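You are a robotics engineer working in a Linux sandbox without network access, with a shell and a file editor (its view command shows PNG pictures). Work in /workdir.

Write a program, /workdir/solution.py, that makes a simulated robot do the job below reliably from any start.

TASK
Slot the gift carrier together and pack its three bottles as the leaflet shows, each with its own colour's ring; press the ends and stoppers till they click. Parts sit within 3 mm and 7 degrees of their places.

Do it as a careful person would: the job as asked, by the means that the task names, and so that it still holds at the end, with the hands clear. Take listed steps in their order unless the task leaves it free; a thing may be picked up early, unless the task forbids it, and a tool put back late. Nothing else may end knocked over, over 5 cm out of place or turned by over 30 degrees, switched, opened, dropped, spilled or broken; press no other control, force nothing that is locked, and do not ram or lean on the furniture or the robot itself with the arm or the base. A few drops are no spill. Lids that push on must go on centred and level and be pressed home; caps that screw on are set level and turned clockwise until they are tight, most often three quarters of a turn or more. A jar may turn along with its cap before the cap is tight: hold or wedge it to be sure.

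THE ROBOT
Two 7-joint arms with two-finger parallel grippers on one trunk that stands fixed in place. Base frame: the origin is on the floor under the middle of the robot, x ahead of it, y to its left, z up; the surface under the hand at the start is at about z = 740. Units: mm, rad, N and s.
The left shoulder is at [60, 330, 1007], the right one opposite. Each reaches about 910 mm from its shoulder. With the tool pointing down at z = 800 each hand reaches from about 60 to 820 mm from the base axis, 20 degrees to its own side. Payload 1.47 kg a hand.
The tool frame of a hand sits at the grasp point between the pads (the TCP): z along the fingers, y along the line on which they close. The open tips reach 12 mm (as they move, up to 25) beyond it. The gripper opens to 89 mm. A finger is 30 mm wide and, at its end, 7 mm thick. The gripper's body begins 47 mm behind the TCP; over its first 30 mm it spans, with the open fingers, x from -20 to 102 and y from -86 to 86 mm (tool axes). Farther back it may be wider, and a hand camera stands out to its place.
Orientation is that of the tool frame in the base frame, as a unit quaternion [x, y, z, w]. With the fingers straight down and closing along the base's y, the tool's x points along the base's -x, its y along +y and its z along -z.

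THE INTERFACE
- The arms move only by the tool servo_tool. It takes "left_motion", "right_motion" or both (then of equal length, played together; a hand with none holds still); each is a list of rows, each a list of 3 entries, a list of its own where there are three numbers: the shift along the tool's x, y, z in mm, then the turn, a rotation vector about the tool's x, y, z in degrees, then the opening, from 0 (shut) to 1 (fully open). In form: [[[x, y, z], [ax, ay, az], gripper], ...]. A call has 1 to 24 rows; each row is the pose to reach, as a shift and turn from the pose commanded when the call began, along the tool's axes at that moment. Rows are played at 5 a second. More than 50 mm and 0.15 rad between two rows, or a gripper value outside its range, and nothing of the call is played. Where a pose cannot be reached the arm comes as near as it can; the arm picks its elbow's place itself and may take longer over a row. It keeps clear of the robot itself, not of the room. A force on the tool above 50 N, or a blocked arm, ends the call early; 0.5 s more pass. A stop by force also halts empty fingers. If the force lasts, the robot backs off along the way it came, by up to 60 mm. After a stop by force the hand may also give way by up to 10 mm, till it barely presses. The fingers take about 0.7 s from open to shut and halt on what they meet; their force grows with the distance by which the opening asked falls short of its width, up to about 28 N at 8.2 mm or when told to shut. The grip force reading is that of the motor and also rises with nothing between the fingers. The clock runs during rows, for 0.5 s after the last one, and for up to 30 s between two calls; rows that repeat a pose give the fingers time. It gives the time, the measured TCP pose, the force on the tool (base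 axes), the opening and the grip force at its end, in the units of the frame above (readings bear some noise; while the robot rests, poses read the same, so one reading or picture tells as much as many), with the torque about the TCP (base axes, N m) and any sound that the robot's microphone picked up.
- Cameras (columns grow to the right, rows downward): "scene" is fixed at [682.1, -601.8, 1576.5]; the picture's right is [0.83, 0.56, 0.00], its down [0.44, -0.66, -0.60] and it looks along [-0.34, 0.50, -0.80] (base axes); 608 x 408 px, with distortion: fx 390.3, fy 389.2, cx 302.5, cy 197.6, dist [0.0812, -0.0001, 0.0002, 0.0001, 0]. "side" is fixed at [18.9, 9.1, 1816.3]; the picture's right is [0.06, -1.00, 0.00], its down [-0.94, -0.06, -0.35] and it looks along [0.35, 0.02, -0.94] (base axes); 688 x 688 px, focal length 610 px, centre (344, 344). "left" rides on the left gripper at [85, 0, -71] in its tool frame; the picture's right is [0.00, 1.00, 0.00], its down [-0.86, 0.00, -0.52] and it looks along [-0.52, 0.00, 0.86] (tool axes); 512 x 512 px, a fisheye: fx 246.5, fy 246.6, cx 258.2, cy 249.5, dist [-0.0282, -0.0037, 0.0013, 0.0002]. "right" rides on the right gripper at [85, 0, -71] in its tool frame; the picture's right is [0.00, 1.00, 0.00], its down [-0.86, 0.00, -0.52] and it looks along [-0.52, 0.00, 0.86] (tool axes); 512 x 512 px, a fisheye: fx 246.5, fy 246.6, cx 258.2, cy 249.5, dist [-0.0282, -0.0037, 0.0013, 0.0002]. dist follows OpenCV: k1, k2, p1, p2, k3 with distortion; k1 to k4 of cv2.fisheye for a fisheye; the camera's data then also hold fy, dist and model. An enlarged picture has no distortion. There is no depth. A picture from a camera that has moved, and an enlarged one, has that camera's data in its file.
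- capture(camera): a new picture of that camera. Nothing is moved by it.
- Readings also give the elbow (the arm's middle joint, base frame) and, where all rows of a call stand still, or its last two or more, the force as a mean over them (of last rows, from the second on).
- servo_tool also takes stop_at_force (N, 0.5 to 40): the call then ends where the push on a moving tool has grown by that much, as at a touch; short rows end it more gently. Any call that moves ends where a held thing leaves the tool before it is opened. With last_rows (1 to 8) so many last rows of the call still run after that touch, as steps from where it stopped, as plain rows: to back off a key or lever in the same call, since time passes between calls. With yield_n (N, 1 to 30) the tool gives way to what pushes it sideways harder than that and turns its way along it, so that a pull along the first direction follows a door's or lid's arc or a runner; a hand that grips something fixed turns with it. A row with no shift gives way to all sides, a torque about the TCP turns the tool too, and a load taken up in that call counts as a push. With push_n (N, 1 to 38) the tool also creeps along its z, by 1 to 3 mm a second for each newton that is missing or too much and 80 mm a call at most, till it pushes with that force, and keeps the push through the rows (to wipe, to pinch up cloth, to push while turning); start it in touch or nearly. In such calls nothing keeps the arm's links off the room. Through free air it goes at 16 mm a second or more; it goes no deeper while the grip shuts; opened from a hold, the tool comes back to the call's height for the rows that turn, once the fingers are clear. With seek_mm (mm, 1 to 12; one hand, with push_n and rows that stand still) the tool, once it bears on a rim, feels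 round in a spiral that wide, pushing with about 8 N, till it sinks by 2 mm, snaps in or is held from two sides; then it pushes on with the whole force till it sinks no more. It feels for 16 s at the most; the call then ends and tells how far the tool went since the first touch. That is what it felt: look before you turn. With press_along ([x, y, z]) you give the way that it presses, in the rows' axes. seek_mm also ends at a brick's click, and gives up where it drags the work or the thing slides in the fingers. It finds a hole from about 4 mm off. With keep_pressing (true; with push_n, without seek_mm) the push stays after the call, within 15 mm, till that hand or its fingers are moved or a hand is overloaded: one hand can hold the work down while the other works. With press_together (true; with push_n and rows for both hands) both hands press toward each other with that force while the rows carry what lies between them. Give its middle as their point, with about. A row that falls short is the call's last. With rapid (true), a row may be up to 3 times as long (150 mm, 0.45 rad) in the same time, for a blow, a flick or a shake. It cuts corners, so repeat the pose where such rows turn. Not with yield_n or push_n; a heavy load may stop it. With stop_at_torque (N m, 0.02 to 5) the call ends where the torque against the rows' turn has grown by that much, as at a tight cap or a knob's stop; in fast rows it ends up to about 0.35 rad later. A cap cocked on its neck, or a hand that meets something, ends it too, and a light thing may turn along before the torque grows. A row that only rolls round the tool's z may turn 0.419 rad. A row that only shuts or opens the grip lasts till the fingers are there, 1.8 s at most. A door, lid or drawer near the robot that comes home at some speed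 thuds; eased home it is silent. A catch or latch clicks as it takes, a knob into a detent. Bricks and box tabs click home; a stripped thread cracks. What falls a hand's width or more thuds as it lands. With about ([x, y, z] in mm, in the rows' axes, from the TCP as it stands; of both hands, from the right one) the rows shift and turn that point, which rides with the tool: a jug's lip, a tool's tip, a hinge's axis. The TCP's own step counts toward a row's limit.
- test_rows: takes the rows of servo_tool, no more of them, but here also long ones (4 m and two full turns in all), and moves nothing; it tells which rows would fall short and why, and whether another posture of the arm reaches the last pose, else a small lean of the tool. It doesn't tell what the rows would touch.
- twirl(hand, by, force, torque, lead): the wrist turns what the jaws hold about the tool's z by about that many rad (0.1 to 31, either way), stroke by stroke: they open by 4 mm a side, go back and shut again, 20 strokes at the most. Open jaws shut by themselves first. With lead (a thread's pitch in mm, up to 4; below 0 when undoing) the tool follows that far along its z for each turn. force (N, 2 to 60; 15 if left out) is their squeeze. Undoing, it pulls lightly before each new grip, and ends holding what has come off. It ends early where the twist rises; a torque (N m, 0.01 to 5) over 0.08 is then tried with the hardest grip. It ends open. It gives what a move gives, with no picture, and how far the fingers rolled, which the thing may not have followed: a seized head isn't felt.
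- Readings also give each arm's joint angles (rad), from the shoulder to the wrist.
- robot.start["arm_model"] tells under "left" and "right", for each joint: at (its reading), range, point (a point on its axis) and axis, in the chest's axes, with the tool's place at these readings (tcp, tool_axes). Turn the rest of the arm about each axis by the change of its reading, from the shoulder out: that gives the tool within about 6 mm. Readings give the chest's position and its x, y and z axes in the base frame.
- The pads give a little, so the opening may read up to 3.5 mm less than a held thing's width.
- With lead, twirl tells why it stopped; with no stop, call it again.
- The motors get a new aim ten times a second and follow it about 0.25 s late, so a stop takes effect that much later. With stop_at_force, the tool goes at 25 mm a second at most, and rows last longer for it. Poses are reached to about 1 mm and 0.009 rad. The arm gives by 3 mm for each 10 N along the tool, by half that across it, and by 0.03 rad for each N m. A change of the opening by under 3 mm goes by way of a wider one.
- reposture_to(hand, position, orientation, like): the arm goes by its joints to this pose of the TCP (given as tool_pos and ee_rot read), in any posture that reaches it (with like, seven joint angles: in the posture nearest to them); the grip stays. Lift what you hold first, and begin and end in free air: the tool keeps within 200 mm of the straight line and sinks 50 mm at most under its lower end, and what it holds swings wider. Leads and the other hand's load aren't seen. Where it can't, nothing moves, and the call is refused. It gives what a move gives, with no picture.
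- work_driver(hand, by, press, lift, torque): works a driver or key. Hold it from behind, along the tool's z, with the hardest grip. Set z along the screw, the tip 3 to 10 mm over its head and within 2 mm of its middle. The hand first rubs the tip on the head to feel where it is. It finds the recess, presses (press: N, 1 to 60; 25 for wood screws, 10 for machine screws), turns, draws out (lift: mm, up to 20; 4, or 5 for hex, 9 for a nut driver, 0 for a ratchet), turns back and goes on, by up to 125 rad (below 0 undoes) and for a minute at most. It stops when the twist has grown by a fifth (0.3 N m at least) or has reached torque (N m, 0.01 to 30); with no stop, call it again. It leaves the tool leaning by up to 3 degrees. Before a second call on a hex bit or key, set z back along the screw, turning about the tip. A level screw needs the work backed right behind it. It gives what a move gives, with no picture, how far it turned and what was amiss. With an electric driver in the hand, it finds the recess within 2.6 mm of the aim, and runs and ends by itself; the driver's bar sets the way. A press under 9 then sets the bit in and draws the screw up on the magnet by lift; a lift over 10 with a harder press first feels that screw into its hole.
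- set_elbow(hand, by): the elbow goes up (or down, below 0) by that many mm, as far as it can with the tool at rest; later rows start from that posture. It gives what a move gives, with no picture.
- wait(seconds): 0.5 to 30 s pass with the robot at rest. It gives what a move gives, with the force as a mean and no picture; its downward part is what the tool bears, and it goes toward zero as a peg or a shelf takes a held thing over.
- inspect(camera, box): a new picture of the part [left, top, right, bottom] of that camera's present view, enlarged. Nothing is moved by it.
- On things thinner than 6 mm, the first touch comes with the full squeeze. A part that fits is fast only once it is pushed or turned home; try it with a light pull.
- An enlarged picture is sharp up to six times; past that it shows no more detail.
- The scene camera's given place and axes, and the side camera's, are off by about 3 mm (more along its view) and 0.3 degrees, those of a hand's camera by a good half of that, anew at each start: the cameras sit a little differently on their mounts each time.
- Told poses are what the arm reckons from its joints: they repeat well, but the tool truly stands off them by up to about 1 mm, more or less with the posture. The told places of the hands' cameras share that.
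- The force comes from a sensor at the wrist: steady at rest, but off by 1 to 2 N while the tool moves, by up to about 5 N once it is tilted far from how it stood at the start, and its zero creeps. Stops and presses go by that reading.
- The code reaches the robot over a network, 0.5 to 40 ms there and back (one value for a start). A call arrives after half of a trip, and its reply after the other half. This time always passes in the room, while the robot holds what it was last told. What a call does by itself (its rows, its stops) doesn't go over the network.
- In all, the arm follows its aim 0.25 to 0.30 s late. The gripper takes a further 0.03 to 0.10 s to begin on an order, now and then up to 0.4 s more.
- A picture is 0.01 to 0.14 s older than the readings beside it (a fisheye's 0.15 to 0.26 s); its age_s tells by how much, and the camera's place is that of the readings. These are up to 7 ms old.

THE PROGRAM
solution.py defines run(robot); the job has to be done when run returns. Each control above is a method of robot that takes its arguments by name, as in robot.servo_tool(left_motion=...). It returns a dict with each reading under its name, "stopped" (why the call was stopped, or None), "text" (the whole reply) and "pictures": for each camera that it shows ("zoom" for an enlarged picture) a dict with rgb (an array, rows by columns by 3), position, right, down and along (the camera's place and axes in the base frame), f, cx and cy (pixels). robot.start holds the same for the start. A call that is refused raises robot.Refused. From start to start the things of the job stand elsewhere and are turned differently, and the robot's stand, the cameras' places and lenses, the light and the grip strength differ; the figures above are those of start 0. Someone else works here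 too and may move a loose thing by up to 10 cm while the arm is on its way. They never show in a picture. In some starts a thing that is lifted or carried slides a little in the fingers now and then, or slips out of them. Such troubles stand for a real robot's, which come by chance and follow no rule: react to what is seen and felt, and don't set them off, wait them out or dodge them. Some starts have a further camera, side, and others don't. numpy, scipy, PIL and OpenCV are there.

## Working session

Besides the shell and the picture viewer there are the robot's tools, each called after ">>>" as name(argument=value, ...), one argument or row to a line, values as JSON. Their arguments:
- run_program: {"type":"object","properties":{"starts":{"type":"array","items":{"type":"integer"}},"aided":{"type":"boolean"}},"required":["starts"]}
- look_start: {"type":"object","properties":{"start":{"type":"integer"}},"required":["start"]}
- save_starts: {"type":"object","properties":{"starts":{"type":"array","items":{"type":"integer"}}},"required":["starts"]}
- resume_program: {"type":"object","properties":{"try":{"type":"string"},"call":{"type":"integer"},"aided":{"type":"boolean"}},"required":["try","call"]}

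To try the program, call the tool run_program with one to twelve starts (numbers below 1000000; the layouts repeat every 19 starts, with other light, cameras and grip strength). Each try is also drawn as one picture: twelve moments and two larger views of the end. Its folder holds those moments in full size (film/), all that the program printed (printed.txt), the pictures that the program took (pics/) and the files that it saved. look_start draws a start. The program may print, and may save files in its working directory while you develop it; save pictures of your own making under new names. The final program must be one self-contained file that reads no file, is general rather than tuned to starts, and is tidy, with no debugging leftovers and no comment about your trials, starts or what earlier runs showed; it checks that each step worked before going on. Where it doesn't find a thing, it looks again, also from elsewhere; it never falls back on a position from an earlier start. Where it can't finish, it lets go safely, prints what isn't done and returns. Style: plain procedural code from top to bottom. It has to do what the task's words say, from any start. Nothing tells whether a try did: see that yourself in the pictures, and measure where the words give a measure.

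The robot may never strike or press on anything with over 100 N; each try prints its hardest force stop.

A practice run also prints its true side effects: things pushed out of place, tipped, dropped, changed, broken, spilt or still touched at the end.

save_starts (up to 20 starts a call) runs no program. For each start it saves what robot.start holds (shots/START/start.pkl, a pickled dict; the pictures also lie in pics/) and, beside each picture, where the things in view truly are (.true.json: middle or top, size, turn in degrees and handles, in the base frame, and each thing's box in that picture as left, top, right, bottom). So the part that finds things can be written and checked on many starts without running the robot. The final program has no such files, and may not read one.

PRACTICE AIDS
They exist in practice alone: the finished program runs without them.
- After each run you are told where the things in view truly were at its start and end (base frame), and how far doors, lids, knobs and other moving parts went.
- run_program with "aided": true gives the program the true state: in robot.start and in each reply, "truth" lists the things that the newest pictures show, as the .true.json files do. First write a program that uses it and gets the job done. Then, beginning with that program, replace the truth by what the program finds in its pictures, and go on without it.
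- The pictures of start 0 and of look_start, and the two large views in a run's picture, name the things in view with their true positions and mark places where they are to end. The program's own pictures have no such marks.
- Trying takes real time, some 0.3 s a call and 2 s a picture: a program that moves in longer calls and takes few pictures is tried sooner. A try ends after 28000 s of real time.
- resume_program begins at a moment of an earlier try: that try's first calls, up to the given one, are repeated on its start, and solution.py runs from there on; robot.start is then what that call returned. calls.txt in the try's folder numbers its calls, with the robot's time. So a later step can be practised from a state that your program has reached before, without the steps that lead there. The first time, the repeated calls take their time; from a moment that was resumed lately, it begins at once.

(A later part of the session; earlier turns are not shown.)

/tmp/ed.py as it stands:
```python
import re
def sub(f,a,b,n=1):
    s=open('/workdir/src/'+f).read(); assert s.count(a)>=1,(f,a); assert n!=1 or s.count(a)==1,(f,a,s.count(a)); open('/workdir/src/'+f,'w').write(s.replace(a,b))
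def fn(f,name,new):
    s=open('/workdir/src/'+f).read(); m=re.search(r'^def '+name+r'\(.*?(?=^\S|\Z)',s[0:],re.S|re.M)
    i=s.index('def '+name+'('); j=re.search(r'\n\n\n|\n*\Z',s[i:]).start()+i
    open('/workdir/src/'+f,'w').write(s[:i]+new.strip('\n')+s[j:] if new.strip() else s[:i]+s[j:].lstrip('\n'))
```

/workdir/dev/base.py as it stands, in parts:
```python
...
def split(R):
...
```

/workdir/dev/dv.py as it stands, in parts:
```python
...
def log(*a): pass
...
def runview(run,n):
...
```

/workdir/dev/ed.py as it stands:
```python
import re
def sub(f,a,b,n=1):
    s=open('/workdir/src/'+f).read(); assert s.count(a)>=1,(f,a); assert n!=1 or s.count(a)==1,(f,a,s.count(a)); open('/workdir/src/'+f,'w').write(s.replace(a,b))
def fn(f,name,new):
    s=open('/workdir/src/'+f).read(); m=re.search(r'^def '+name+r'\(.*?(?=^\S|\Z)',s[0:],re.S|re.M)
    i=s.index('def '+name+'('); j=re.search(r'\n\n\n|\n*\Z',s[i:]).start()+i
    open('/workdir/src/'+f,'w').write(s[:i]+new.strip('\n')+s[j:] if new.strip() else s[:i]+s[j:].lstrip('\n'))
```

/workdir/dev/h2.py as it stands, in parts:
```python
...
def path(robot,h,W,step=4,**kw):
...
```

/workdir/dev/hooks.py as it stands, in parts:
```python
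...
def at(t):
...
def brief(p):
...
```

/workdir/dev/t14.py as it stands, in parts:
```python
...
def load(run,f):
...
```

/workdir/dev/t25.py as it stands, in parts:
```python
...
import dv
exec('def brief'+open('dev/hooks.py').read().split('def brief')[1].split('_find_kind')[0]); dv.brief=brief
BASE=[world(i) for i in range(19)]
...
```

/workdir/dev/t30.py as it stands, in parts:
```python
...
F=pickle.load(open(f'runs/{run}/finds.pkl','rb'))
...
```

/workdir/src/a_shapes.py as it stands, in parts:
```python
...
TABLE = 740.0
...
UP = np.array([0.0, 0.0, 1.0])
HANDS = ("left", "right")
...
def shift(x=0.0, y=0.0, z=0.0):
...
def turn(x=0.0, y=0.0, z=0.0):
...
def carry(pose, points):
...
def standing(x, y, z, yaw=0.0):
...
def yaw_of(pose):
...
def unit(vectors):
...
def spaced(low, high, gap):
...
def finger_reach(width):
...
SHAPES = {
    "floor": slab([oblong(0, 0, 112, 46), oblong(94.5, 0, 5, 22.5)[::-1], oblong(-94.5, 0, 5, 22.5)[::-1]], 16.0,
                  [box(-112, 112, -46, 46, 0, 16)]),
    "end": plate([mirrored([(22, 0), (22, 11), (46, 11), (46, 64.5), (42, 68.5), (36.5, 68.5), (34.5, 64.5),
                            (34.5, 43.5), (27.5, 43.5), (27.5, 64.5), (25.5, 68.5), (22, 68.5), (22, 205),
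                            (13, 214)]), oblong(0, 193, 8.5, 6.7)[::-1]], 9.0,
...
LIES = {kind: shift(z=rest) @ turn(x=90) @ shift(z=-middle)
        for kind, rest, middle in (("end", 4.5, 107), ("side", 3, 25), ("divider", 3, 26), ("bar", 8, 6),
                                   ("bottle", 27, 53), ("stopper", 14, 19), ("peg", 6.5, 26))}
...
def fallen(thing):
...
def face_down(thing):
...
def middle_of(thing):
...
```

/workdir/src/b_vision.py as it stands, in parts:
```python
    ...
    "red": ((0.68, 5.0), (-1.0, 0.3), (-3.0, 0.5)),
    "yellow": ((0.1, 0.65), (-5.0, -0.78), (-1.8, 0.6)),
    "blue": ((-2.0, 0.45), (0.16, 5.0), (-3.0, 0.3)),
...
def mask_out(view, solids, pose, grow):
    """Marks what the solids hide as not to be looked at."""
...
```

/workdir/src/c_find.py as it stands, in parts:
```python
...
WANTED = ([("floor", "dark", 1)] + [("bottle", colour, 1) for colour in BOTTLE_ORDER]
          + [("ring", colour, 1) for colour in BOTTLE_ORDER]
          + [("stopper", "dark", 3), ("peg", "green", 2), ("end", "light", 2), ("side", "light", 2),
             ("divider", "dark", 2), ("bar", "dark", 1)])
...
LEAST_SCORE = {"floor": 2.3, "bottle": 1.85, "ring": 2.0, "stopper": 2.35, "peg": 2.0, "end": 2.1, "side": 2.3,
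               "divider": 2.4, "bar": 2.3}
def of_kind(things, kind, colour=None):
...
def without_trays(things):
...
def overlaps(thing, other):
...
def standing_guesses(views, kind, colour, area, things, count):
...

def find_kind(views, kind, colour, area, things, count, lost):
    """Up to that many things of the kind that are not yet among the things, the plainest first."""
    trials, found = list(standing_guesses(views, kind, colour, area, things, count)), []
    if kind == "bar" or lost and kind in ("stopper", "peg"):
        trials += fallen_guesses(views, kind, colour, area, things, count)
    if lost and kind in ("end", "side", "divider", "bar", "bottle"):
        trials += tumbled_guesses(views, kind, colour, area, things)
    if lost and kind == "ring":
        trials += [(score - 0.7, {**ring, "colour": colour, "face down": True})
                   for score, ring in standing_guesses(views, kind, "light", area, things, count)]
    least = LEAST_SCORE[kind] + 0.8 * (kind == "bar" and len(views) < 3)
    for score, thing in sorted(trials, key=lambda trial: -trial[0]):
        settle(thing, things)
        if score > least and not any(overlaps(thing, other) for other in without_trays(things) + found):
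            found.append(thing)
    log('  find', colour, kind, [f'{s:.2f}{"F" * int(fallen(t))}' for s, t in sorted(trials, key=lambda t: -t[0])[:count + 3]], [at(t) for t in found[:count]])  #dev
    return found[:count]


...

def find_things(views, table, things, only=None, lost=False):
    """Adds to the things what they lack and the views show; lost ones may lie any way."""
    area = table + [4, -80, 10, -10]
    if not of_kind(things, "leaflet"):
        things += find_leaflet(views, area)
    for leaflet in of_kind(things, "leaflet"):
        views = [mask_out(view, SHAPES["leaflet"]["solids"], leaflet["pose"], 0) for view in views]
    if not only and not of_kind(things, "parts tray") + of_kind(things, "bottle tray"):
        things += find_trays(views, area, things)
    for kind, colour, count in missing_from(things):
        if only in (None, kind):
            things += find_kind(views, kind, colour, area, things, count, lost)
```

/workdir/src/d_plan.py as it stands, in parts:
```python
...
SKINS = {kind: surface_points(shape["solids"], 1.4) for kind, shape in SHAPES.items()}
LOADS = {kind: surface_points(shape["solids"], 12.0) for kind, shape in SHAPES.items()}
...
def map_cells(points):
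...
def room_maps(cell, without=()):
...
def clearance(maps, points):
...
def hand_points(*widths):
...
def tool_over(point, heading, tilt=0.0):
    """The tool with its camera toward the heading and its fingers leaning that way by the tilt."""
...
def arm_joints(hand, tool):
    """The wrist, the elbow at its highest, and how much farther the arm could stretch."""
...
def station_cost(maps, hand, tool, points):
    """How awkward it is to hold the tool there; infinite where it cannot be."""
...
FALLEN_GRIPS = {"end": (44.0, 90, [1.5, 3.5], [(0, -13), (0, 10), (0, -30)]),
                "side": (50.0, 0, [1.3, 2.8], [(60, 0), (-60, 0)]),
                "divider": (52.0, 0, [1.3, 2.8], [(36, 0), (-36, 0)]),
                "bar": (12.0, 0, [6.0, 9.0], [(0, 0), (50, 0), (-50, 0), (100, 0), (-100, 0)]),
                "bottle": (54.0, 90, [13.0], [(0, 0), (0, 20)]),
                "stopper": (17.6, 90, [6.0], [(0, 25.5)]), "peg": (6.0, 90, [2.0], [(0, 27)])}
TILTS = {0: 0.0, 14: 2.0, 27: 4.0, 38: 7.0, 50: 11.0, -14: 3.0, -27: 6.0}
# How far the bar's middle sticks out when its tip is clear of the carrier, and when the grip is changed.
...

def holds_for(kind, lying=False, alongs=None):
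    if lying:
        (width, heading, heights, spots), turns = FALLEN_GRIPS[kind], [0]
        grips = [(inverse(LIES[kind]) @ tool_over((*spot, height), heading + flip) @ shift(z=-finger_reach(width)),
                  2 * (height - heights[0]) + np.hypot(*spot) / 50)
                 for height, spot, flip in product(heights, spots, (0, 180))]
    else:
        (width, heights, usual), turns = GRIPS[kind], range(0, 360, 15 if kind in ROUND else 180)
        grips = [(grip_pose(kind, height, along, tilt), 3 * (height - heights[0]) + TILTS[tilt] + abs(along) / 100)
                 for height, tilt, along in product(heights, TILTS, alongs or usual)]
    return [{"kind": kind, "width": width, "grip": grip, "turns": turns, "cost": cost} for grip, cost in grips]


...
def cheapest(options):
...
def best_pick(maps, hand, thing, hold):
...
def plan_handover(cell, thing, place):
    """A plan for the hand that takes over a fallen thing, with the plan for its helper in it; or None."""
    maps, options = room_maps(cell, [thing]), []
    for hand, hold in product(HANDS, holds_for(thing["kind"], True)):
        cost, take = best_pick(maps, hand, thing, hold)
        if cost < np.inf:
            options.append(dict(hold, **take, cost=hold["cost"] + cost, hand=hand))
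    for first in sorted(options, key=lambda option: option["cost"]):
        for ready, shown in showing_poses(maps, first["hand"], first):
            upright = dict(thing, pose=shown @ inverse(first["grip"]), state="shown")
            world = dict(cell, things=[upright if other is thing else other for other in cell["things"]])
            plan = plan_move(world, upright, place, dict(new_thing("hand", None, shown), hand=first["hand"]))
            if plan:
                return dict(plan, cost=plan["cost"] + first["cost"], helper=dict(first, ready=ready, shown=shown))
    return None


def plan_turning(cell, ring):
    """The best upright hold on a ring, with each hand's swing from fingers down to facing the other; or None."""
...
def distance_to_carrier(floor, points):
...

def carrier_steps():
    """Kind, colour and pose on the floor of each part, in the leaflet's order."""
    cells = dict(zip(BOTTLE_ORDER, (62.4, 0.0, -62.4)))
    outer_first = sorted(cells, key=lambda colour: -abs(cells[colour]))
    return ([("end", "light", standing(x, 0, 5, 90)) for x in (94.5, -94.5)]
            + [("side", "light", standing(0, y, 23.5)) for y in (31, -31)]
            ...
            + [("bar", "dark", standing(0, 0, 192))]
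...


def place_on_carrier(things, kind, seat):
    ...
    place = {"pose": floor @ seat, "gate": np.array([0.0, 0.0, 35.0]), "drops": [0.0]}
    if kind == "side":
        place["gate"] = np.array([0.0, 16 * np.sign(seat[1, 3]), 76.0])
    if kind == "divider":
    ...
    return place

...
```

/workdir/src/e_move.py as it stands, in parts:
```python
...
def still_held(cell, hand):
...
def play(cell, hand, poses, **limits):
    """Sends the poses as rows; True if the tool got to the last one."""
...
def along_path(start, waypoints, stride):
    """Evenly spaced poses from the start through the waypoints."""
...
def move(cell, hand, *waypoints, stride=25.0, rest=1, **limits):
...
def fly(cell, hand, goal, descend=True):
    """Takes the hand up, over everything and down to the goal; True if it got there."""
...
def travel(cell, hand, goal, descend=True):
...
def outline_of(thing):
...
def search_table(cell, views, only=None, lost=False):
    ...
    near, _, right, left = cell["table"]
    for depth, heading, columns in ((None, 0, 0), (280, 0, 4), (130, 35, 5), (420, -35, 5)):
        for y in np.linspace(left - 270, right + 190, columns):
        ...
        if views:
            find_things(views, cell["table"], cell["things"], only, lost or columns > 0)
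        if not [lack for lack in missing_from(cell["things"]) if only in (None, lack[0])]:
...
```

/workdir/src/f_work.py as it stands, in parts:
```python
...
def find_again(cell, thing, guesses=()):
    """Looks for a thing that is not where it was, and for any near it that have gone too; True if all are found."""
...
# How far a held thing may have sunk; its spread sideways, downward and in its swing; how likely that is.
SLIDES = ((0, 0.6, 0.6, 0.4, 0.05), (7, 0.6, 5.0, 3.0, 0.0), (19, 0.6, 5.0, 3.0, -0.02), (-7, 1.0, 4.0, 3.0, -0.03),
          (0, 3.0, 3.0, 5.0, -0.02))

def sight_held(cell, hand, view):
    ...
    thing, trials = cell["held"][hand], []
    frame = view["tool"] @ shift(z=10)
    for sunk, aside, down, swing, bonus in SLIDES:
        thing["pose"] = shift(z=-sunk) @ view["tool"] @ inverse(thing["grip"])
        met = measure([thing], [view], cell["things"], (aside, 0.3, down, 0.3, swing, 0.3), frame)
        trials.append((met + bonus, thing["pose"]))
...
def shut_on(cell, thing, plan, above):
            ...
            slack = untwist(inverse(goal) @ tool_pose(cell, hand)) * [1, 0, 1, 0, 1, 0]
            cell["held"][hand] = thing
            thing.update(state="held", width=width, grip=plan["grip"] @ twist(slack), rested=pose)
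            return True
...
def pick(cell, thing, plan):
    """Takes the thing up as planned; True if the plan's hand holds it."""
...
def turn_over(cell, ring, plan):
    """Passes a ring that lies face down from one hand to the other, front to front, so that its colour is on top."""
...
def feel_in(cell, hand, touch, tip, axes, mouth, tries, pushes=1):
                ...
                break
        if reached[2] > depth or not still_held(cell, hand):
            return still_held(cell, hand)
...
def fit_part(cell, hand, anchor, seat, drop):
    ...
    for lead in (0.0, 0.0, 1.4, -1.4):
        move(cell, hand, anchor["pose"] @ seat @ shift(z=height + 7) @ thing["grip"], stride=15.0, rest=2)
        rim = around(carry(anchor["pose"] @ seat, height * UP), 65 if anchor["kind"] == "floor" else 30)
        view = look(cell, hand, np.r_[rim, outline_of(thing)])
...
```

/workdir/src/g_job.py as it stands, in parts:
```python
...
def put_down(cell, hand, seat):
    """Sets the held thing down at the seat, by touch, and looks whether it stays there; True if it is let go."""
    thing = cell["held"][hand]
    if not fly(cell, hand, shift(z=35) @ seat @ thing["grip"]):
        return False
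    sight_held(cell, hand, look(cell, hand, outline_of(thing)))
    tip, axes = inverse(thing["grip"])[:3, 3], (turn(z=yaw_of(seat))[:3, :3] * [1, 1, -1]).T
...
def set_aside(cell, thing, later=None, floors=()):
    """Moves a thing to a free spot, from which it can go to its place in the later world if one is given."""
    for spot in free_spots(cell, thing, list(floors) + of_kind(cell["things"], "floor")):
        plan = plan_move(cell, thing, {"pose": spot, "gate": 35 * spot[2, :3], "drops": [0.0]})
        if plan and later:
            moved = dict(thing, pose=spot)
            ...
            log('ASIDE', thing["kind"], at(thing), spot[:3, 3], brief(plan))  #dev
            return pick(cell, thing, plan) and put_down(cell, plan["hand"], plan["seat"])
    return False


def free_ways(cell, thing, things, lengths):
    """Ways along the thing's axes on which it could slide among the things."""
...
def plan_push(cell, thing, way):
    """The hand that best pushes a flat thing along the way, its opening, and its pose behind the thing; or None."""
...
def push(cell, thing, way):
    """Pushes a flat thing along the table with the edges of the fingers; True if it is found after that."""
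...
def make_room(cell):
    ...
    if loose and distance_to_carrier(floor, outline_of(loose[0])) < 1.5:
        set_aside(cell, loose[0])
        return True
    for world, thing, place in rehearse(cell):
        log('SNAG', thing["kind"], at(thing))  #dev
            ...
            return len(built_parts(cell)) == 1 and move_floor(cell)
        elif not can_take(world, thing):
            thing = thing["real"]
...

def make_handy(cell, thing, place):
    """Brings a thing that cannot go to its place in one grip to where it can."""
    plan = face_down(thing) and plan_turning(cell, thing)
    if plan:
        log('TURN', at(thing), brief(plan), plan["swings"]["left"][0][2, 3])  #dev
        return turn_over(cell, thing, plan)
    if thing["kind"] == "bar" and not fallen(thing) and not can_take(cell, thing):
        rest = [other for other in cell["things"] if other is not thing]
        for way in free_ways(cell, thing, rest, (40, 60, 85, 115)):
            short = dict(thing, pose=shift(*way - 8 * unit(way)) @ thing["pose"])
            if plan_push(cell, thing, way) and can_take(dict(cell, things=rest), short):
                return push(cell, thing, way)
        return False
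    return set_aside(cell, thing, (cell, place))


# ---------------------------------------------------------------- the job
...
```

```bash
cd /workdir && python3 - <<'E'
import sys; sys.path.insert(0,'dev')
from ed import *
sub('b_vision.py','"yellow": ((0.1, 0.65), (-5.0, -0.78), (-1.8, 0.6))','"yellow": ((0.05, 0.65), (-5.0, -0.63), (-1.8, 0.7))')
E
python3 dev/t30.py | grep -v '^left\|^right'
cat > dev/t32.py <<'E'
"""margins of the finder in the survey views of logged runs"""
import sys; sys.path.insert(0,'/workdir/dev')
from dv import *
runs=[d.split('/')[-1] for r in sys.argv[2:] for d in sorted(glob.glob(f'/workdir/runs/{r}_start*'))][int(sys.argv[1])::2]
for run in runs:
    try: W=pickle.load(open(f'/workdir/runs/{run}/views.pkl','rb'))
    except Exception: continue
    ns=[n for n,w in enumerate(W) if 'things' in w]
    if not ns: continue
    T=W[ns[0]]['things']; mount={w['hand']:inverse(w['tool'])@w['pose'] for w in W}
    tint={w['hand']:w['table'] for w in W if w['table'] is not None}
    V=[runview(run,n) for n in range(2,min(22,ns[0]))]
    V=[dict(v,pose=v['tool']@mount[v['hand']],table=tint[v['hand']]) for v in V]
    for l in of_kind(T,'leaflet'): V=[mask_out(v,SHAPES['leaflet']['solids'],l['pose'],0) for v in V]
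    line=open(f'/workdir/runs/{run}/log.txt').read().split('table [')[1].split(']')[0]
    area=np.array([float(x) for x in line.split()])+[4,-80,10,-10]
    s=run
    for kind,colour,count in WANTED[1:9]:
        rest=[t for t in T if not (t['kind']==kind and t['colour']==colour)]
        G=sorted(standing_guesses(V,kind,colour,area,rest,count),key=lambda g:-g[0]); F=[]
        for sc,t in G:
            if not any(overlaps(t,o) for o in without_trays(rest)+[f[1] for f in F]): F.append((sc,t))
        F+=[(0,None)]*4
        s+=f" {colour[0]}{kind[0]} {F[count-1][0]:.1f}/{F[count][0]:.1f}"
    print(s,flush=True)
E
(timeout 560 python3 dev/t32.py 0 038 036 033 > /tmp/m0.txt 2>&1 & timeout 560 python3 dev/t32.py 1 038 036 033 > /tmp/m1.txt 2>&1; wait); cat /tmp/m0.txt /tmp/m1.txt | sed 's/_start/ /'
```

```text
yellow [4.93 5.03 5.11] [5.08 5.16 5.26]
2.63 [725. 168. 740.] 0.75
0.57 [ 501. -278.  745.] 0.0
0.57 [ 595. -209.  744.] 0.0
meas 0.4889915857468909 0.7504680156707764
yellow [5.1  5.2  5.28] [5.08 5.16 5.26]
2.84 [725. 168. 738.] 0.92
0.56 [ 595. -209.  744.] 0.0
0.57 [473.  72. 740.] 0.0
meas 0.45622759106986566 0.9256901741027832
038 140 rb 2.8/0.0 yb 2.8/0.0 bb 2.5/0.0 rr 3.3/0.0 yr 3.1/0.0 br 3.1/0.0 ds 2.9/0.0 gp 3.6/0.7
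038 142 rb 2.4/0.0 yb 2.7/0.0 bb 2.6/0.0 rr 3.2/0.0 yr 2.9/0.0 br 2.9/0.0 ds 2.8/1.4 gp 3.1/1.0
038 146 rb 2.6/0.0 yb 2.4/0.0 bb 2.6/0.0 rr 3.4/0.0 yr 3.0/0.0 br 3.3/0.0 ds 3.1/0.0 gp 3.1/0.9
038 150 rb 2.6/0.9 yb 2.9/0.0 bb 2.7/0.0 rr 3.6/0.0 yr 3.3/0.0 br 3.4/0.0 ds 3.1/1.9 gp 3.4/0.9
038 152 rb 2.7/0.0 yb 2.9/0.0 bb 2.6/0.0 rr 3.5/1.3 yr 3.2/1.3 br 3.3/0.0 ds 3.2/2.0 gp 3.2/1.2
038 154 rb 2.3/0.0 yb 2.7/0.0 bb 2.8/0.0 rr 3.5/0.0 yr 3.3/0.0 br 3.3/0.0 ds 2.6/1.7 gp 3.4/1.0
036 115 rb 2.7/0.0 yb 2.8/0.0 bb 2.6/0.0 rr 3.6/0.0 yr 3.3/0.0 br 3.4/0.0 ds 3.3/0.0 gp 3.5/0.7
036 121 rb 2.6/0.0 yb 2.8/0.0 bb 2.5/0.0 rr 3.6/0.0 yr 3.1/0.0 br 3.0/0.0 ds 3.1/0.0 gp 3.5/0.5
036 45 rb 2.7/0.0 yb 2.8/0.0 bb 2.5/0.0 rr 3.4/0.0 yr 3.1/0.0 br 3.0/0.0 ds 2.9/0.0 gp 3.4/0.9
036 49 rb 2.7/0.0 yb 2.8/0.0 bb 2.9/0.0 rr 3.5/0.0 yr 3.3/0.0 br 3.4/0.0 ds 3.2/0.0 gp 3.2/0.7
033 114 rb 2.8/0.0 yb 2.9/0.0 bb 2.6/0.0 rr 3.4/0.0 yr 3.2/0.0 br 3.3/0.0 ds 3.0/1.9 gp 3.1/1.2
033 116 rb 2.4/0.0 yb 2.6/0.0 bb 2.7/0.0 rr 3.5/0.0 yr 3.2/0.0 br 3.3/0.0 ds 3.0/0.0 gp 3.3/0.9
033 120 rb 2.4/0.0 yb 2.6/0.0 bb 2.4/0.0 rr 3.3/0.0 yr 3.0/0.0 br 2.7/0.0 ds 2.9/1.4 gp 2.8/0.6
033 122 rb 2.4/0.0 yb 2.8/0.0 bb 2.6/0.0 rr 3.3/0.0 yr 3.1/0.0 br 3.3/0.0 ds 2.5/0.0 gp 3.1/0.9
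033 126 rb 2.5/0.0 yb 2.8/0.0 bb 2.6/0.0 rr 3.2/0.0 yr 3.2/0.0 br 3.4/0.0 ds 3.2/0.0 gp 3.1/1.0
033 131 rb 2.6/0.0 yb 2.8/0.0 bb 2.8/0.0 rr 3.5/0.0 yr 3.2/0.0 br 3.2/0.0 ds 2.9/1.8 gp 3.3/0.9
038 141 rb 2.4/0.0 yb 2.8/0.0 bb 2.6/0.0 rr 3.3/0.0 yr 3.1/0.0 br 3.4/0.0 ds 2.8/0.9 gp 2.9/0.9
038 145 rb 2.4/0.0 yb 2.6/0.0 bb 2.4/0.0 rr 3.3/0.0 yr 3.1/0.0 br 3.1/0.0 ds 2.9/0.0 gp 3.0/1.0
038 147 rb 2.5/0.0 yb 2.8/0.0 bb 2.6/0.0 rr 3.4/0.0 yr 2.9/0.0 br 3.4/0.0 ds 3.1/0.0 gp 3.2/1.0
038 151 rb 2.6/0.0 yb 2.9/0.0 bb 2.6/0.0 rr 3.4/0.0 yr 3.2/0.0 br 3.5/0.0 ds 3.1/1.3 gp 3.1/0.9
038 153 rb 2.6/0.0 yb 2.5/0.0 bb 2.6/0.0 rr 3.3/0.0 yr 3.2/0.0 br 3.0/0.0 ds 3.1/0.0 gp 3.1/0.7
038 155 rb 2.3/0.0 yb 2.6/0.0 bb 2.7/0.0 rr 3.5/1.5 yr 2.6/0.0 br 3.4/0.0 ds 3.3/0.0 gp 3.3/1.0
036 116 rb 2.6/0.0 yb 2.9/0.0 bb 2.8/0.0 rr 3.6/0.0 yr 3.3/0.0 br 3.3/0.0 ds 2.9/1.4 gp 3.2/0.9
036 132 rb 2.6/0.0 yb 2.8/0.0 bb 2.6/0.0 rr 3.3/0.0 yr 3.1/0.0 br 3.6/0.0 ds 3.1/1.8 gp 3.3/0.6
036 48 rb 2.4/0.0 yb 2.8/0.0 bb 2.5/0.0 rr 3.2/0.0 yr 3.4/0.0 br 3.2/0.0 ds 3.0/1.3 gp 3.2/1.1
036 50 rb 2.6/0.0 yb 2.7/0.0 bb 2.6/0.0 rr 3.4/0.0 yr 3.2/0.0 br 3.5/0.0 ds 3.2/0.0 gp 3.1/0.7
033 115 rb 2.7/0.0 yb 2.9/0.0 bb 2.6/0.0 rr 3.5/0.0 yr 3.3/0.0 br 3.4/0.0 ds 3.2/0.0 gp 3.3/0.7
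033 117 rb 2.2/0.0 yb 2.6/0.0 bb 2.7/0.0 rr 3.3/0.0 yr 3.0/0.0 br 3.3/0.0 ds 3.1/0.0 gp 3.3/0.7
033 121 rb 2.6/0.0 yb 2.9/0.0 bb 2.5/0.0 rr 3.5/0.0 yr 3.1/0.0 br 3.1/0.0 ds 3.2/0.0 gp 3.5/0.0
033 123 rb 2.5/0.0 yb 2.8/0.0 bb 2.4/0.0 rr 3.4/0.0 yr 3.0/0.0 br 3.2/0.0 ds 3.1/0.0 gp 2.9/1.0
033 127 rb 2.5/0.0 yb 2.4/0.0 bb 2.5/0.0 rr 3.3/0.0 yr 3.0/0.0 br 3.1/0.0 ds 2.9/0.0 gp 3.2/0.8
033 132 rb 2.6/0.0 yb 2.8/0.0 bb 2.6/0.0 rr 3.3/0.0 yr 3.1/0.0 br 3.5/0.0 ds 3.2/1.8 gp 3.3/1.0
```

```bash
cd /workdir && python3 - <<'E'
import sys; sys.path.insert(0,'dev')
from ed import *
sub('c_find.py','def find_kind(views, kind, colour, area, things, count, lost):','def find_kind(views, kind, colour, area, things, count, lost, leeway):')
sub('c_find.py','least = LEAST_SCORE[kind] + 0.8','least = LEAST_SCORE[kind] - leeway + 0.8')
sub('c_find.py','def find_things(views, table, things, only=None, lost=False):','def find_things(views, table, things, only=None, lost=False, leeway=0.0):')
sub('c_find.py','area, things, count, lost)\n    return views','area, things, count, lost, leeway)\n    return views')
sub('e_move.py','for depth, heading, columns in ((None, 0, 0), (280, 0, 4), (130, 35, 5), (420, -35, 5)):','for depth, heading, columns, leeway in ((None, 0, 0, 0), (280, 0, 4, 0), (130, 35, 5, 0), (420, -35, 5, 0.3)):')
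sub('e_move.py','only, lost or columns > 0)','only, lost or columns > 0, leeway)')
s=open('dev/hooks.py').read().replace('count, lost):','count, lost, leeway):').replace('things, count, lost)\n','things, count, lost, leeway)\n'); open('dev/hooks.py','w').write(s)
E
grep -h "LIFTED" runs/03[0-8]_start*/log.txt | cut -c1-60 | sort | head -40; python3 dev/ov.py 038_start145 24p 26 26p
```

```text
LIFTED bar err [ 0.2 -0.8 -2.8] tilt 4 28.1
LIFTED bar err [ 0.2 -1.7 27.2] 22.9
LIFTED bar err [ 0.5 -3.   4.3] tilt 90 27.5
LIFTED bar err [ 1.9 -2.6 28.2] 22.8
LIFTED bar err [-0.5 -3.1  5.8] tilt 90 28.4
LIFTED bottle err [-0.6  0.7  9.2] 27.9
LIFTED bottle err [-0.9  0.5 14. ] tilt 1 28.0
LIFTED bottle err [-1.6 -0.2 13. ] 27.9
LIFTED divider err [-0.5  0.4  4.9] tilt 1 22.9
LIFTED end err [ 1.   1.  13.9] tilt 1 27.7
LIFTED end err [ 1.2  0.8 15.2] 28.1
LIFTED end err [ 1.5  0.3 10.8] 27.9
LIFTED end err [-0.4 -0.1 -2.6] 27.8
LIFTED end err [-0.4 -0.3 -4. ] tilt 1 27.9
LIFTED end err [-0.4 -0.7 -4.1] tilt 1 28.0
LIFTED side err [ 0.1  0.1 -2.7] tilt 1 27.1
LIFTED side err [ 0.2  0.8 12. ] 27.2
LIFTED side err [ 0.3 -1.1 28.6] 20.8
LIFTED side err [-0.4  0.4 17.6] 27.4Traceback (most recent call last):
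  File "<stdin>", line 6, in <module>
  File "/workdir/dev/ed.py", line 3, in sub
    s=open('/workdir/src/'+f).read(); assert s.count(a)>=1,(f,a); assert n!=1 or s.count(a)==1,(f,a,s.count(a)); open('/workdir/src/'+f,'w').write(s.replace(a,b))
                                             ^^^^^^^^^^^^^
AssertionError: ('c_find.py', 'area, things, count, lost)\n    return views')
```

View /workdir/v/a.png

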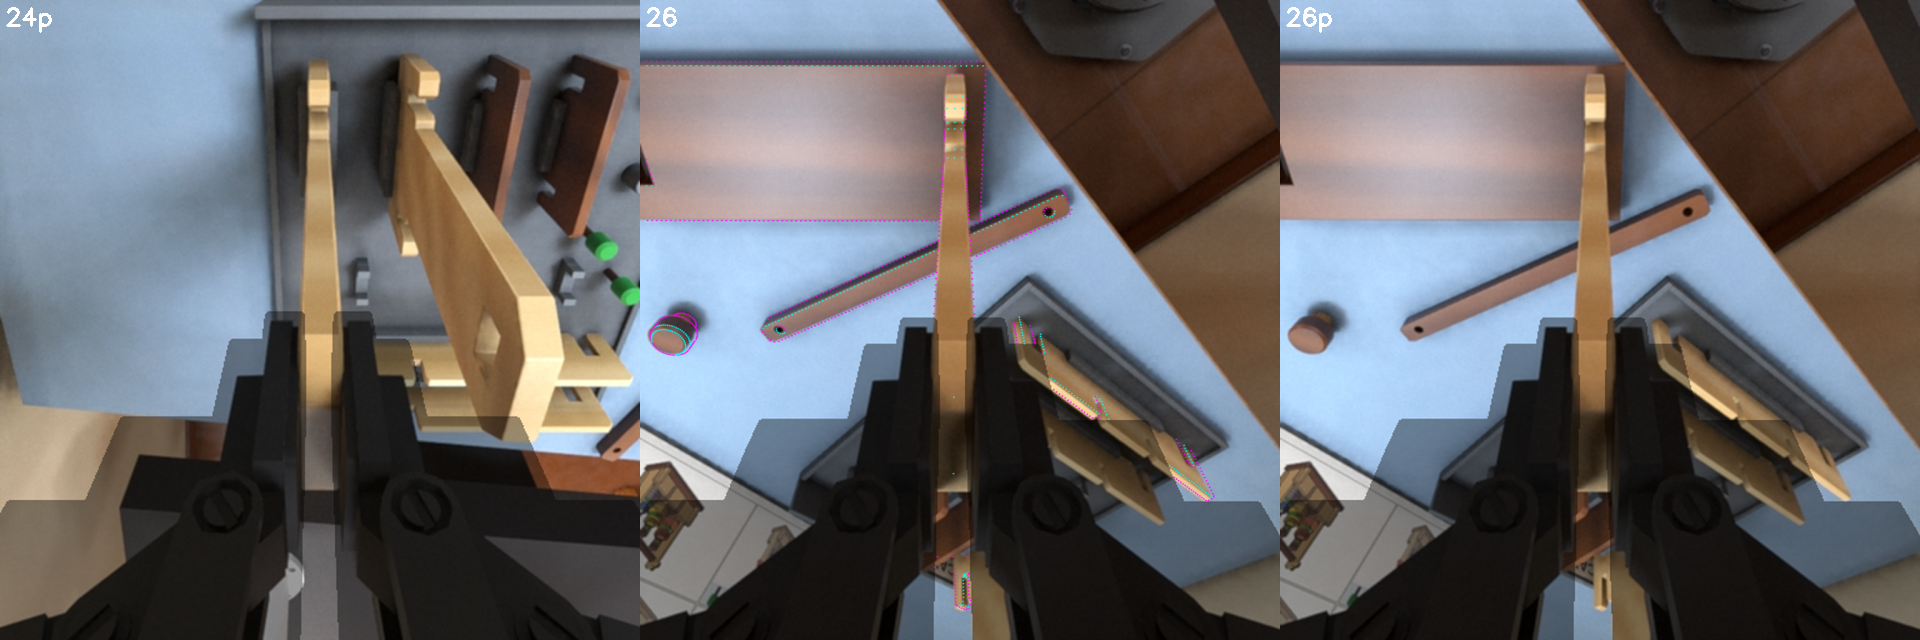

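```bash
cd /workdir && grep -n "lost" src/c_find.py src/e_move.py | cut -c1-170; grep -n "def fit_part" -A8 src/f_work.py | head -3; grep -n "clicked" src/*.py | cut -c1-190
```

```text
src/c_find.py:156:def find_kind(views, kind, colour, area, things, count, lost, leeway):
src/c_find.py:159:    if kind == "bar" or lost and kind in ("stopper", "peg"):
src/c_find.py:161:    if lost and kind in ("end", "side", "divider", "bar", "bottle"):
src/c_find.py:163:    if lost and kind == "ring":
src/c_find.py:180:def find_things(views, table, things, only=None, lost=False, leeway=0.0):
src/c_find.py:181:    """Adds to the things what they lack and the views show; lost ones may lie any way."""
src/c_find.py:191:            things += find_kind(views, kind, colour, area, things, count, lost)
src/e_move.py:199:def search_table(cell, views, only=None, lost=False):
src/e_move.py:207:            find_things(views, cell["table"], cell["things"], only, lost or columns > 0)
320:def fit_part(cell, hand, anchor, seat, drop):
321-    """Lowers the held part into its seat on the anchor; True once it is time to let go."""
322-    thing = cell["held"][hand]
src/e_move.py:46:        cell["clicked"] |= "snap" in reply["text"] or "click" in reply["text"]
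src/e_move.py:248:    cell = {"robot": robot, "reply": dict(robot.start), "things": [], "unseen": 1000.0, "clicked": False, "trued": [],
src/f_work.py:312:    log('   home?', round(height_over(thing, home), 1), cell["clicked"])  #dev
src/f_work.py:317:    return cell["clicked"] or height_over(thing, home) < (1.5 if kind in CLICKING else drop + 2.2 if drop else 9.0)
src/g_job.py:200:    hand, cell["clicked"] = plan["hand"], False
src/g_job.py:207:    elif cell["clicked"] or kind == "bar" or stays_in_seat(cell, hand, thing):
```

```bash
cd /workdir && python3 - <<'E'
import sys; sys.path.insert(0,'dev')
from ed import *
sub('c_find.py','things += find_kind(views, kind, colour, area, things, count, lost)','things += find_kind(views, kind, colour, area, things, count, lost, leeway)')
sub('e_move.py','for depth, heading, columns in ((None, 0, 0), (280, 0, 4), (130, 35, 5), (420, -35, 5)):','for depth, heading, columns, leeway in ((None, 0, 0, 0), (280, 0, 4, 0), (130, 35, 5, 0), (420, -35, 5, 0.3)):')
sub('e_move.py','only, lost or columns > 0)','only, lost or columns > 0, leeway)')
s=open('dev/hooks.py').read().replace('count, lost):','count, lost, leeway):').replace('things, count, lost)\n','things, count, lost, leeway)\n'); open('dev/hooks.py','w').write(s)
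# click
sub('g_job.py','''    hand, cell["clicked"] = plan["hand"], False
''','''    hand = plan["hand"]
''')
sub('f_work.py','''            cell["held"][hand] = thing
            thing.update(state="held", width=width''','''            cell["held"][hand], cell["clicked"] = thing, False
            thing.update(state="held", width=width''')
sub('f_work.py','if reached[2] > depth or not still_held(cell, hand):','if reached[2] > depth or cell["clicked"] or not still_held(cell, hand):')
sub('f_work.py','''    for sunk, aside, down, swing, bonus in SLIDES:
''','''    for sunk, aside, down, swing, bonus in SLIDES[:2] if edge_on else SLIDES:
''')
sub('f_work.py','''SLIDES = ((0, 0.6, 0.6, 0.4, 0.05), (7, 0.6, 5.0, 3.0, 0.0), (19, 0.6, 5.0, 3.0, -0.02), (-7, 1.0, 4.0, 3.0, -0.03),
          (0, 3.0, 3.0, 5.0, -0.02))''','''SLIDES = ((0, 0.6, 0.6, 0.4, 0.05), (0, 3.0, 3.0, 5.0, -0.02), (7, 0.6, 5.0, 3.0, 0.0), (19, 0.6, 5.0, 3.0, -0.02),
          (-7, 1.0, 4.0, 3.0, -0.03))''')
sub('f_work.py','''    frame = view["tool"] @ shift(z=10)
''','''    frame, edge_on = view["tool"] @ shift(z=10), thing["kind"] == "end" and not fallen(thing)
''')
sub('f_work.py','''(aside, 0.3, down, 0.3, swing, 0.3), frame)''','''(aside, 0.3, 0.3 if edge_on else down, 0.3, swing, 0.3), frame)''')
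sub('f_work.py','''def fit_part(cell, hand, anchor, seat, drop):''','''def feel_length(cell, hand, ground):
    """Taps the held end on the ground, given as its pose there, to learn how far it has slid in the fingers."""
    end = cell["held"][hand]
    if move(cell, hand, shift(*(ground - end["pose"])[:2, 3]) @ cell["aim"][hand], stop_at_force=5):
        if not move(cell, hand, shift(z=-15) @ ground @ end["grip"], stride=3.0, stop_at_force=4):
            slid = outline_of(end)[:, 2].min() - ground[2, 3]
            log('   SLID', round(slid, 1))  #dev
            if abs(slid) > 1.5 and still_held(cell, hand):
                end["grip"] = shift(z=slid) @ end["grip"]
    move(cell, hand, shift(z=7) @ cell["aim"][hand])


def fit_part(cell, hand, anchor, seat, drop):''')
sub('f_work.py','''        move(cell, hand, anchor["pose"] @ seat @ shift(z=height + 7) @ thing["grip"], stride=15.0, rest=2)
''','''        if thing["kind"] == "end":
            feel_length(cell, hand, anchor["pose"] @ shift(-14 * np.sign(seat[0, 3]), 0, height) @ seat)
        ready = anchor["pose"] @ seat @ shift(z=height + 7) @ thing["grip"]
        if not move(cell, hand, ready, stride=5.0, rest=2, stop_at_force=6):
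            move(cell, hand, shift(z=7) @ cell["aim"][hand], rest=2)
''')
sub('d_plan.py','''    if kind == "side":
        place["gate"]''','''    if kind == "end":
        place["gate"] = 14 * inward + 50 * UP
    if kind == "side":
        place["gate"]''')
sub('g_job.py','''    if not fly(cell, hand, shift(z=35) @ seat @ thing["grip"]):
        return False
''','''    above = shift(z=35) @ seat @ thing["grip"]
    if not (fly(cell, hand, above, descend=False) and move(cell, hand, above, stride=5.0, rest=2, stop_at_force=8)):
        return False
''')
E
awk 'length>120 && !/#dev$/' src/*.py
cat > dev/t33.py <<'E'
"""worlds at the end of logged runs"""
import sys; sys.path.insert(0,'/workdir/dev')
from dv import *
def endworld(run,n=None):
    W=pickle.load(open(f'/workdir/runs/{run}/views.pkl','rb'))
    T=[w for w in W[:n] if 'things' in w][-1]['things']
    line=open(f'/workdir/runs/{run}/log.txt').read().split('table [')[1].split(']')[0]
    return dict(things=T,table=np.array([float(x) for x in line.split()]),unseen=TABLE,tried=[],steps=carrier_steps())
if __name__=='__main__':
  for run in ('038_start140','038_start153'):
    c=endworld(run); t=[t for t in of_kind(c['things'],'divider') if t['state']=='loose'][0]
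    print(run,t['pose'].round(2),fallen(t))
    maps=room_maps(c,[t])
    for hand,hold in product(HANDS[:1],holds_for('divider',True)):
        tool=t['pose']@hold['grip']; P=carry(tool,hand_points(60.,52.)); r,cc=map_cells(P); bad=P[:,2]<maps[1][r,cc]
        print(hand,tool[:3,3].round(),clearance(maps,P),bad.sum(),P[bad].mean(0).round() if bad.any() else '',round(arm_joints(hand,tool)[2]),best_pick(maps,hand,t,hold)[0])
E
python3 dev/t33.py
```

```text
038_start140 [[  0.88   0.37  -0.31 644.05]
 [ -0.48   0.68  -0.55 146.58]
 [  0.     0.63   0.77 741.94]
 [  0.     0.     0.     1.  ]] True
left [675. 129. 775.] -2.0 498 [701. 167. 752.] 9 inf
left [675. 129. 775.] -2.0 501 [701. 167. 752.] 9 inf
left [612. 164. 775.] -2.0 547 [622. 180. 747.] 72 inf
left [612. 164. 775.] -2.0 547 [622. 180. 747.] 72 inf
left [676. 130. 776.] -2.0 456 [704. 170. 754.] 9 inf
left [676. 130. 776.] -2.0 455 [704. 170. 754.] 9 inf
left [613. 165. 776.] -2.0 507 [623. 181. 746.] 71 inf
left [613. 165. 776.] -2.0 507 [623. 181. 746.] 71 inf
038_start153 [[ -1.     0.01  -0.1  601.06]
 [ -0.1   -0.1    0.99 223.12]
 [  0.     0.99   0.1  746.75]
 [  0.     0.     0.     1.  ]] True
left [563. 243. 770.] -2.0 1031 [565. 206. 783.] 206 inf
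left [563. 243. 770.] -2.0 1030 [565. 206. 783.] 206 inf
left [635. 250. 770.] -2.0 31 [572. 226. 836.] 138 inf
left [635. 250. 770.] 0.0 7 [646. 288. 754.] 138 inf
left [563. 243. 772.] -2.0 1011 [565. 206. 785.] 206 inf
left [563. 243. 772.] -2.0 1010 [565. 206. 785.] 206 inf
left [635. 250. 771.] -2.0 30 [569. 224. 840.] 138 inf
left [635. 250. 771.] 0.0 6 [646. 288. 755.] 138 inf
```

```bash
cd /workdir && python3 - <<'E'
import sys; sys.path.insert(0,'dev')
from ed import *
sub('d_plan.py','''TILTS = {0: 0.0''','''# Further places on a fallen plate: good for moving it, but they leave no room for the other hand.
MOVING_SPOTS = {"end": [(0, -60), (0, -85)], "side": [(0, 0), (30, 0), (-30, 0), (88, 0), (-88, 0)],
                "divider": [(0, 0), (16, 0), (-16, 0)]}
TILTS = {0: 0.0''')
sub('d_plan.py','''def holds_for(kind, lying=False, alongs=None):
    if lying:
        (width, heading, heights, spots), turns = FALLEN_GRIPS[kind], [0]
''','''def holds_for(kind, lying=False, alongs=None, showing=False):
    if lying:
        (width, heading, heights, spots), turns = FALLEN_GRIPS[kind], [0]
        spots = spots + ([] if showing else MOVING_SPOTS.get(kind, []))
''')
sub('d_plan.py','holds_for(thing["kind"], True)):','holds_for(thing["kind"], True, showing=True)):')
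fn('d_plan.py','can_take','''def taking_costs(maps, thing):
    for hold, hand in product(holds_for(thing["kind"], fallen(thing)), HANDS):
        yield best_pick(maps, hand, thing, hold)[0]


def can_take(cell, thing):
    return any(cost < np.inf for cost in taking_costs(room_maps(cell, [thing]), thing))''')
sub('d_plan.py','''def carrier_steps():''','''def dragging_ways(cell, maps, thing):
    """Ways on which the thing can slide to more room, each with the height that it would lie at; the best first."""
    points, floor, options = outline_of(thing), of_kind(cell["things"], "floor")[0], []
    lie = LIES[thing["kind"]] if fallen(thing) else np.eye(4)
    frame, (near, _, right, _) = thing["pose"] @ inverse(lie), cell["table"]
    for length, angle in product((30, 55, 85, 115), range(0, 360, 30)):
        way = length * turn(z=angle)[:3, 0]
        caught = [(points[:, 2] + 3 < maps[0][map_cells(points + part * way)]).sum()
                  for part in spaced(0, 1, 5 / length)]
        pose = standing(*(frame[:3, 3] + way)[:2], 0, yaw_of(frame)) @ lie
        ground = maps[0][map_cells(carry(pose, LOADS[thing["kind"]]))].max()
        if max(caught) <= caught[0] + 1 and ((points + way)[:, :2].min(0) > [near + 10, right + 10]).all():
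            taking = min(15, *taking_costs(maps, dict(thing, pose=shift(z=ground) @ pose)))
            apart = min(70, distance_to_carrier(floor, points + way))
            options.append((taking + length / 60 + (ground - TABLE) / 10 - apart / 20, way, ground + lie[2, 3] * 2))
    return [option[1:] for option in sorted(options, key=lambda option: option[0])]


def plan_drag(cell, thing):
    """The best hand, its pose with the shut fingertips on top of the thing, and the way to drag that; or None."""
    maps, skin, middle = room_maps(cell, [thing]), carry(thing["pose"], SKINS[thing["kind"]]), middle_of(thing)[0]
    lengthwise = np.linalg.svd((outline_of(thing) - middle) * [1, 1, 0], full_matrices=False)[2][0]
    for way, height in dragging_ways(cell, maps, thing)[:8]:
        options = []
        for share in (0, 0.3, -0.3):
            spot = middle + share * np.ptp(skin @ lengthwise) * lengthwise
            spot[2] = skin[np.linalg.norm((skin - spot)[:, :2], axis=1) < 17, 2].max()
            sinking = way + UP * min(0.0, height + 4 - spot[2])
            for hand, heading, tilt in product(HANDS, range(0, 360, 30), (0, 14, 27, 38)):
                tool = tool_over(spot, heading, tilt) @ shift(14.0 * (tilt > 0), 0, -finger_reach(0))
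                cost = TILTS[tilt] + 8 * abs(share)
                if cost + station_cost(maps, hand, tool, hand_points(0.0)) < cheapest(options)[0]:
                    cost += max(station_cost(maps, hand, shift(*part * sinking) @ tool, hand_points(0.0))
                                for part in np.linspace(0, 1, 5))
                    options.append((cost, (hand, tool, way)))
        if cheapest(options)[0] < np.inf:
            return cheapest(options)[1]
    return None


def carrier_steps():''')
sub('g_job.py','''    """Moves a thing to a free spot, from which it can go to its place in the later world if one is given."""''','''    """Moves a thing to a free spot, from which it can go to its place in the later world if one is given.

    False if there is no way to try it.
    """''')
sub('g_job.py','''            return pick(cell, thing, plan) and put_down(cell, plan["hand"], plan["seat"])
    return False
''','''            if pick(cell, thing, plan):
                put_down(cell, plan["hand"], plan["seat"])
            return True
    return False


def drag(cell, thing):
    """Draws a low thing that the fingers cannot get round out into the open, with the fingertips on top of it."""
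    plan = (fallen(thing) or thing["kind"] not in ("end", "bottle")) and plan_drag(cell, thing)
    log('DRAG', thing["kind"], at(thing), plan and (plan[0], plan[1][:3, 3], plan[1][:3, 2], plan[2]))  #dev
    if plan:
        hand, tool, way = plan
        cell["opening"][hand] = 0.0
        if travel(cell, hand, shift(z=35) @ tool):
            if not move(cell, hand, shift(z=-20) @ tool, stride=4.0, stop_at_force=3):
                aim = cell["aim"][hand]
                poses = [aim] * 3 + along_path(aim, [shift(*way) @ aim], 6.0)
                play(cell, hand, poses, push_n=5, press_along=(-aim[2, :3]).tolist())
            move(cell, hand, shift(z=35) @ cell["aim"][hand], stride=12.0)
        find_again(cell, thing)
''')
sub('g_job.py','''        set_aside(cell, loose[0])
        return True
''','''        if not set_aside(cell, loose[0]):
            drag(cell, loose[0])
        return True
''')
fn('g_job.py','make_handy','''def make_handy(cell, thing, place):
    """Brings a thing that cannot go to its place in one grip to where it can."""
    plan = face_down(thing) and plan_turning(cell, thing)
    if plan:
        log('TURN', at(thing), brief(plan), plan["swings"]["left"][0][2, 3])  #dev
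        turn_over(cell, thing, plan)
        return
    if thing["kind"] == "bar" and not fallen(thing) and not can_take(cell, thing):
        rest = [other for other in cell["things"] if other is not thing]
        for way in free_ways(cell, thing, rest, (40, 60, 85, 115)):
            short = dict(thing, pose=shift(*way - 8 * unit(way)) @ thing["pose"])
            if plan_push(cell, thing, way) and can_take(dict(cell, things=rest), short):
                push(cell, thing, way)
                return
    if not set_aside(cell, thing, (cell, place)):
        drag(cell, thing)''')
E
awk 'length>120 && !/#dev$/' src/*.py
cat > dev/t34.py <<'E'
import sys; sys.path.insert(0,'/workdir/dev')
from t33 import *
for run in ('038_start140','038_start153'):
    c=endworld(run); t=[t for t in of_kind(c['things'],'divider') if t['state']=='loose'][0]
    t0=time.time(); print(run,can_take(c,t),[(w.round(),h) for w,h in dragging_ways(c,room_maps(c,[t]),t)[:5]],time.time()-t0)
    p=plan_drag(c,t); print(p and (p[0],p[1][:3].round(2),p[2]),time.time()-t0)
E
python3 dev/t34.py
```

```text
038_start140 False [(array([100., -58.,   0.]), np.float64(746.0)), (array([ 74., -43.,   0.]), np.float64(746.0)), (array([ 48., -28.,   0.]), np.float64(746.0)), (array([ 26., -15.,   0.]), np.float64(817.8724365234375))] 0.24165558815002441
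('left', array([[ -0.  ,  -1.  ,  -0.  , 636.09],
       [ -0.89,   0.  ,  -0.45, 130.74],
       [  0.45,   0.  ,  -0.89, 812.1 ]]), array([ 99.59, -57.5 ,   0.  ])) 0.5176160335540771
038_start153 False [(array([100., -58.,   0.]), np.float64(746.0)), (array([ 74., -43.,   0.]), np.float64(746.0)), (array([85.,  0.,  0.]), np.float64(792.817626953125)), (array([115.,   0.,   0.]), np.float64(792.8176879882812)), (array([30.,  0.,  0.]), np.float64(762.0679321289062))] 0.326845645904541
('left', array([[  0.5 ,   0.87,   0.  , 624.78],
       [  0.87,  -0.5 ,   0.  , 251.47],
       [  0.  ,   0.  ,  -1.  , 778.33]]), array([ 99.59, -57.5 ,   0.  ])) 0.7058489322662354
```

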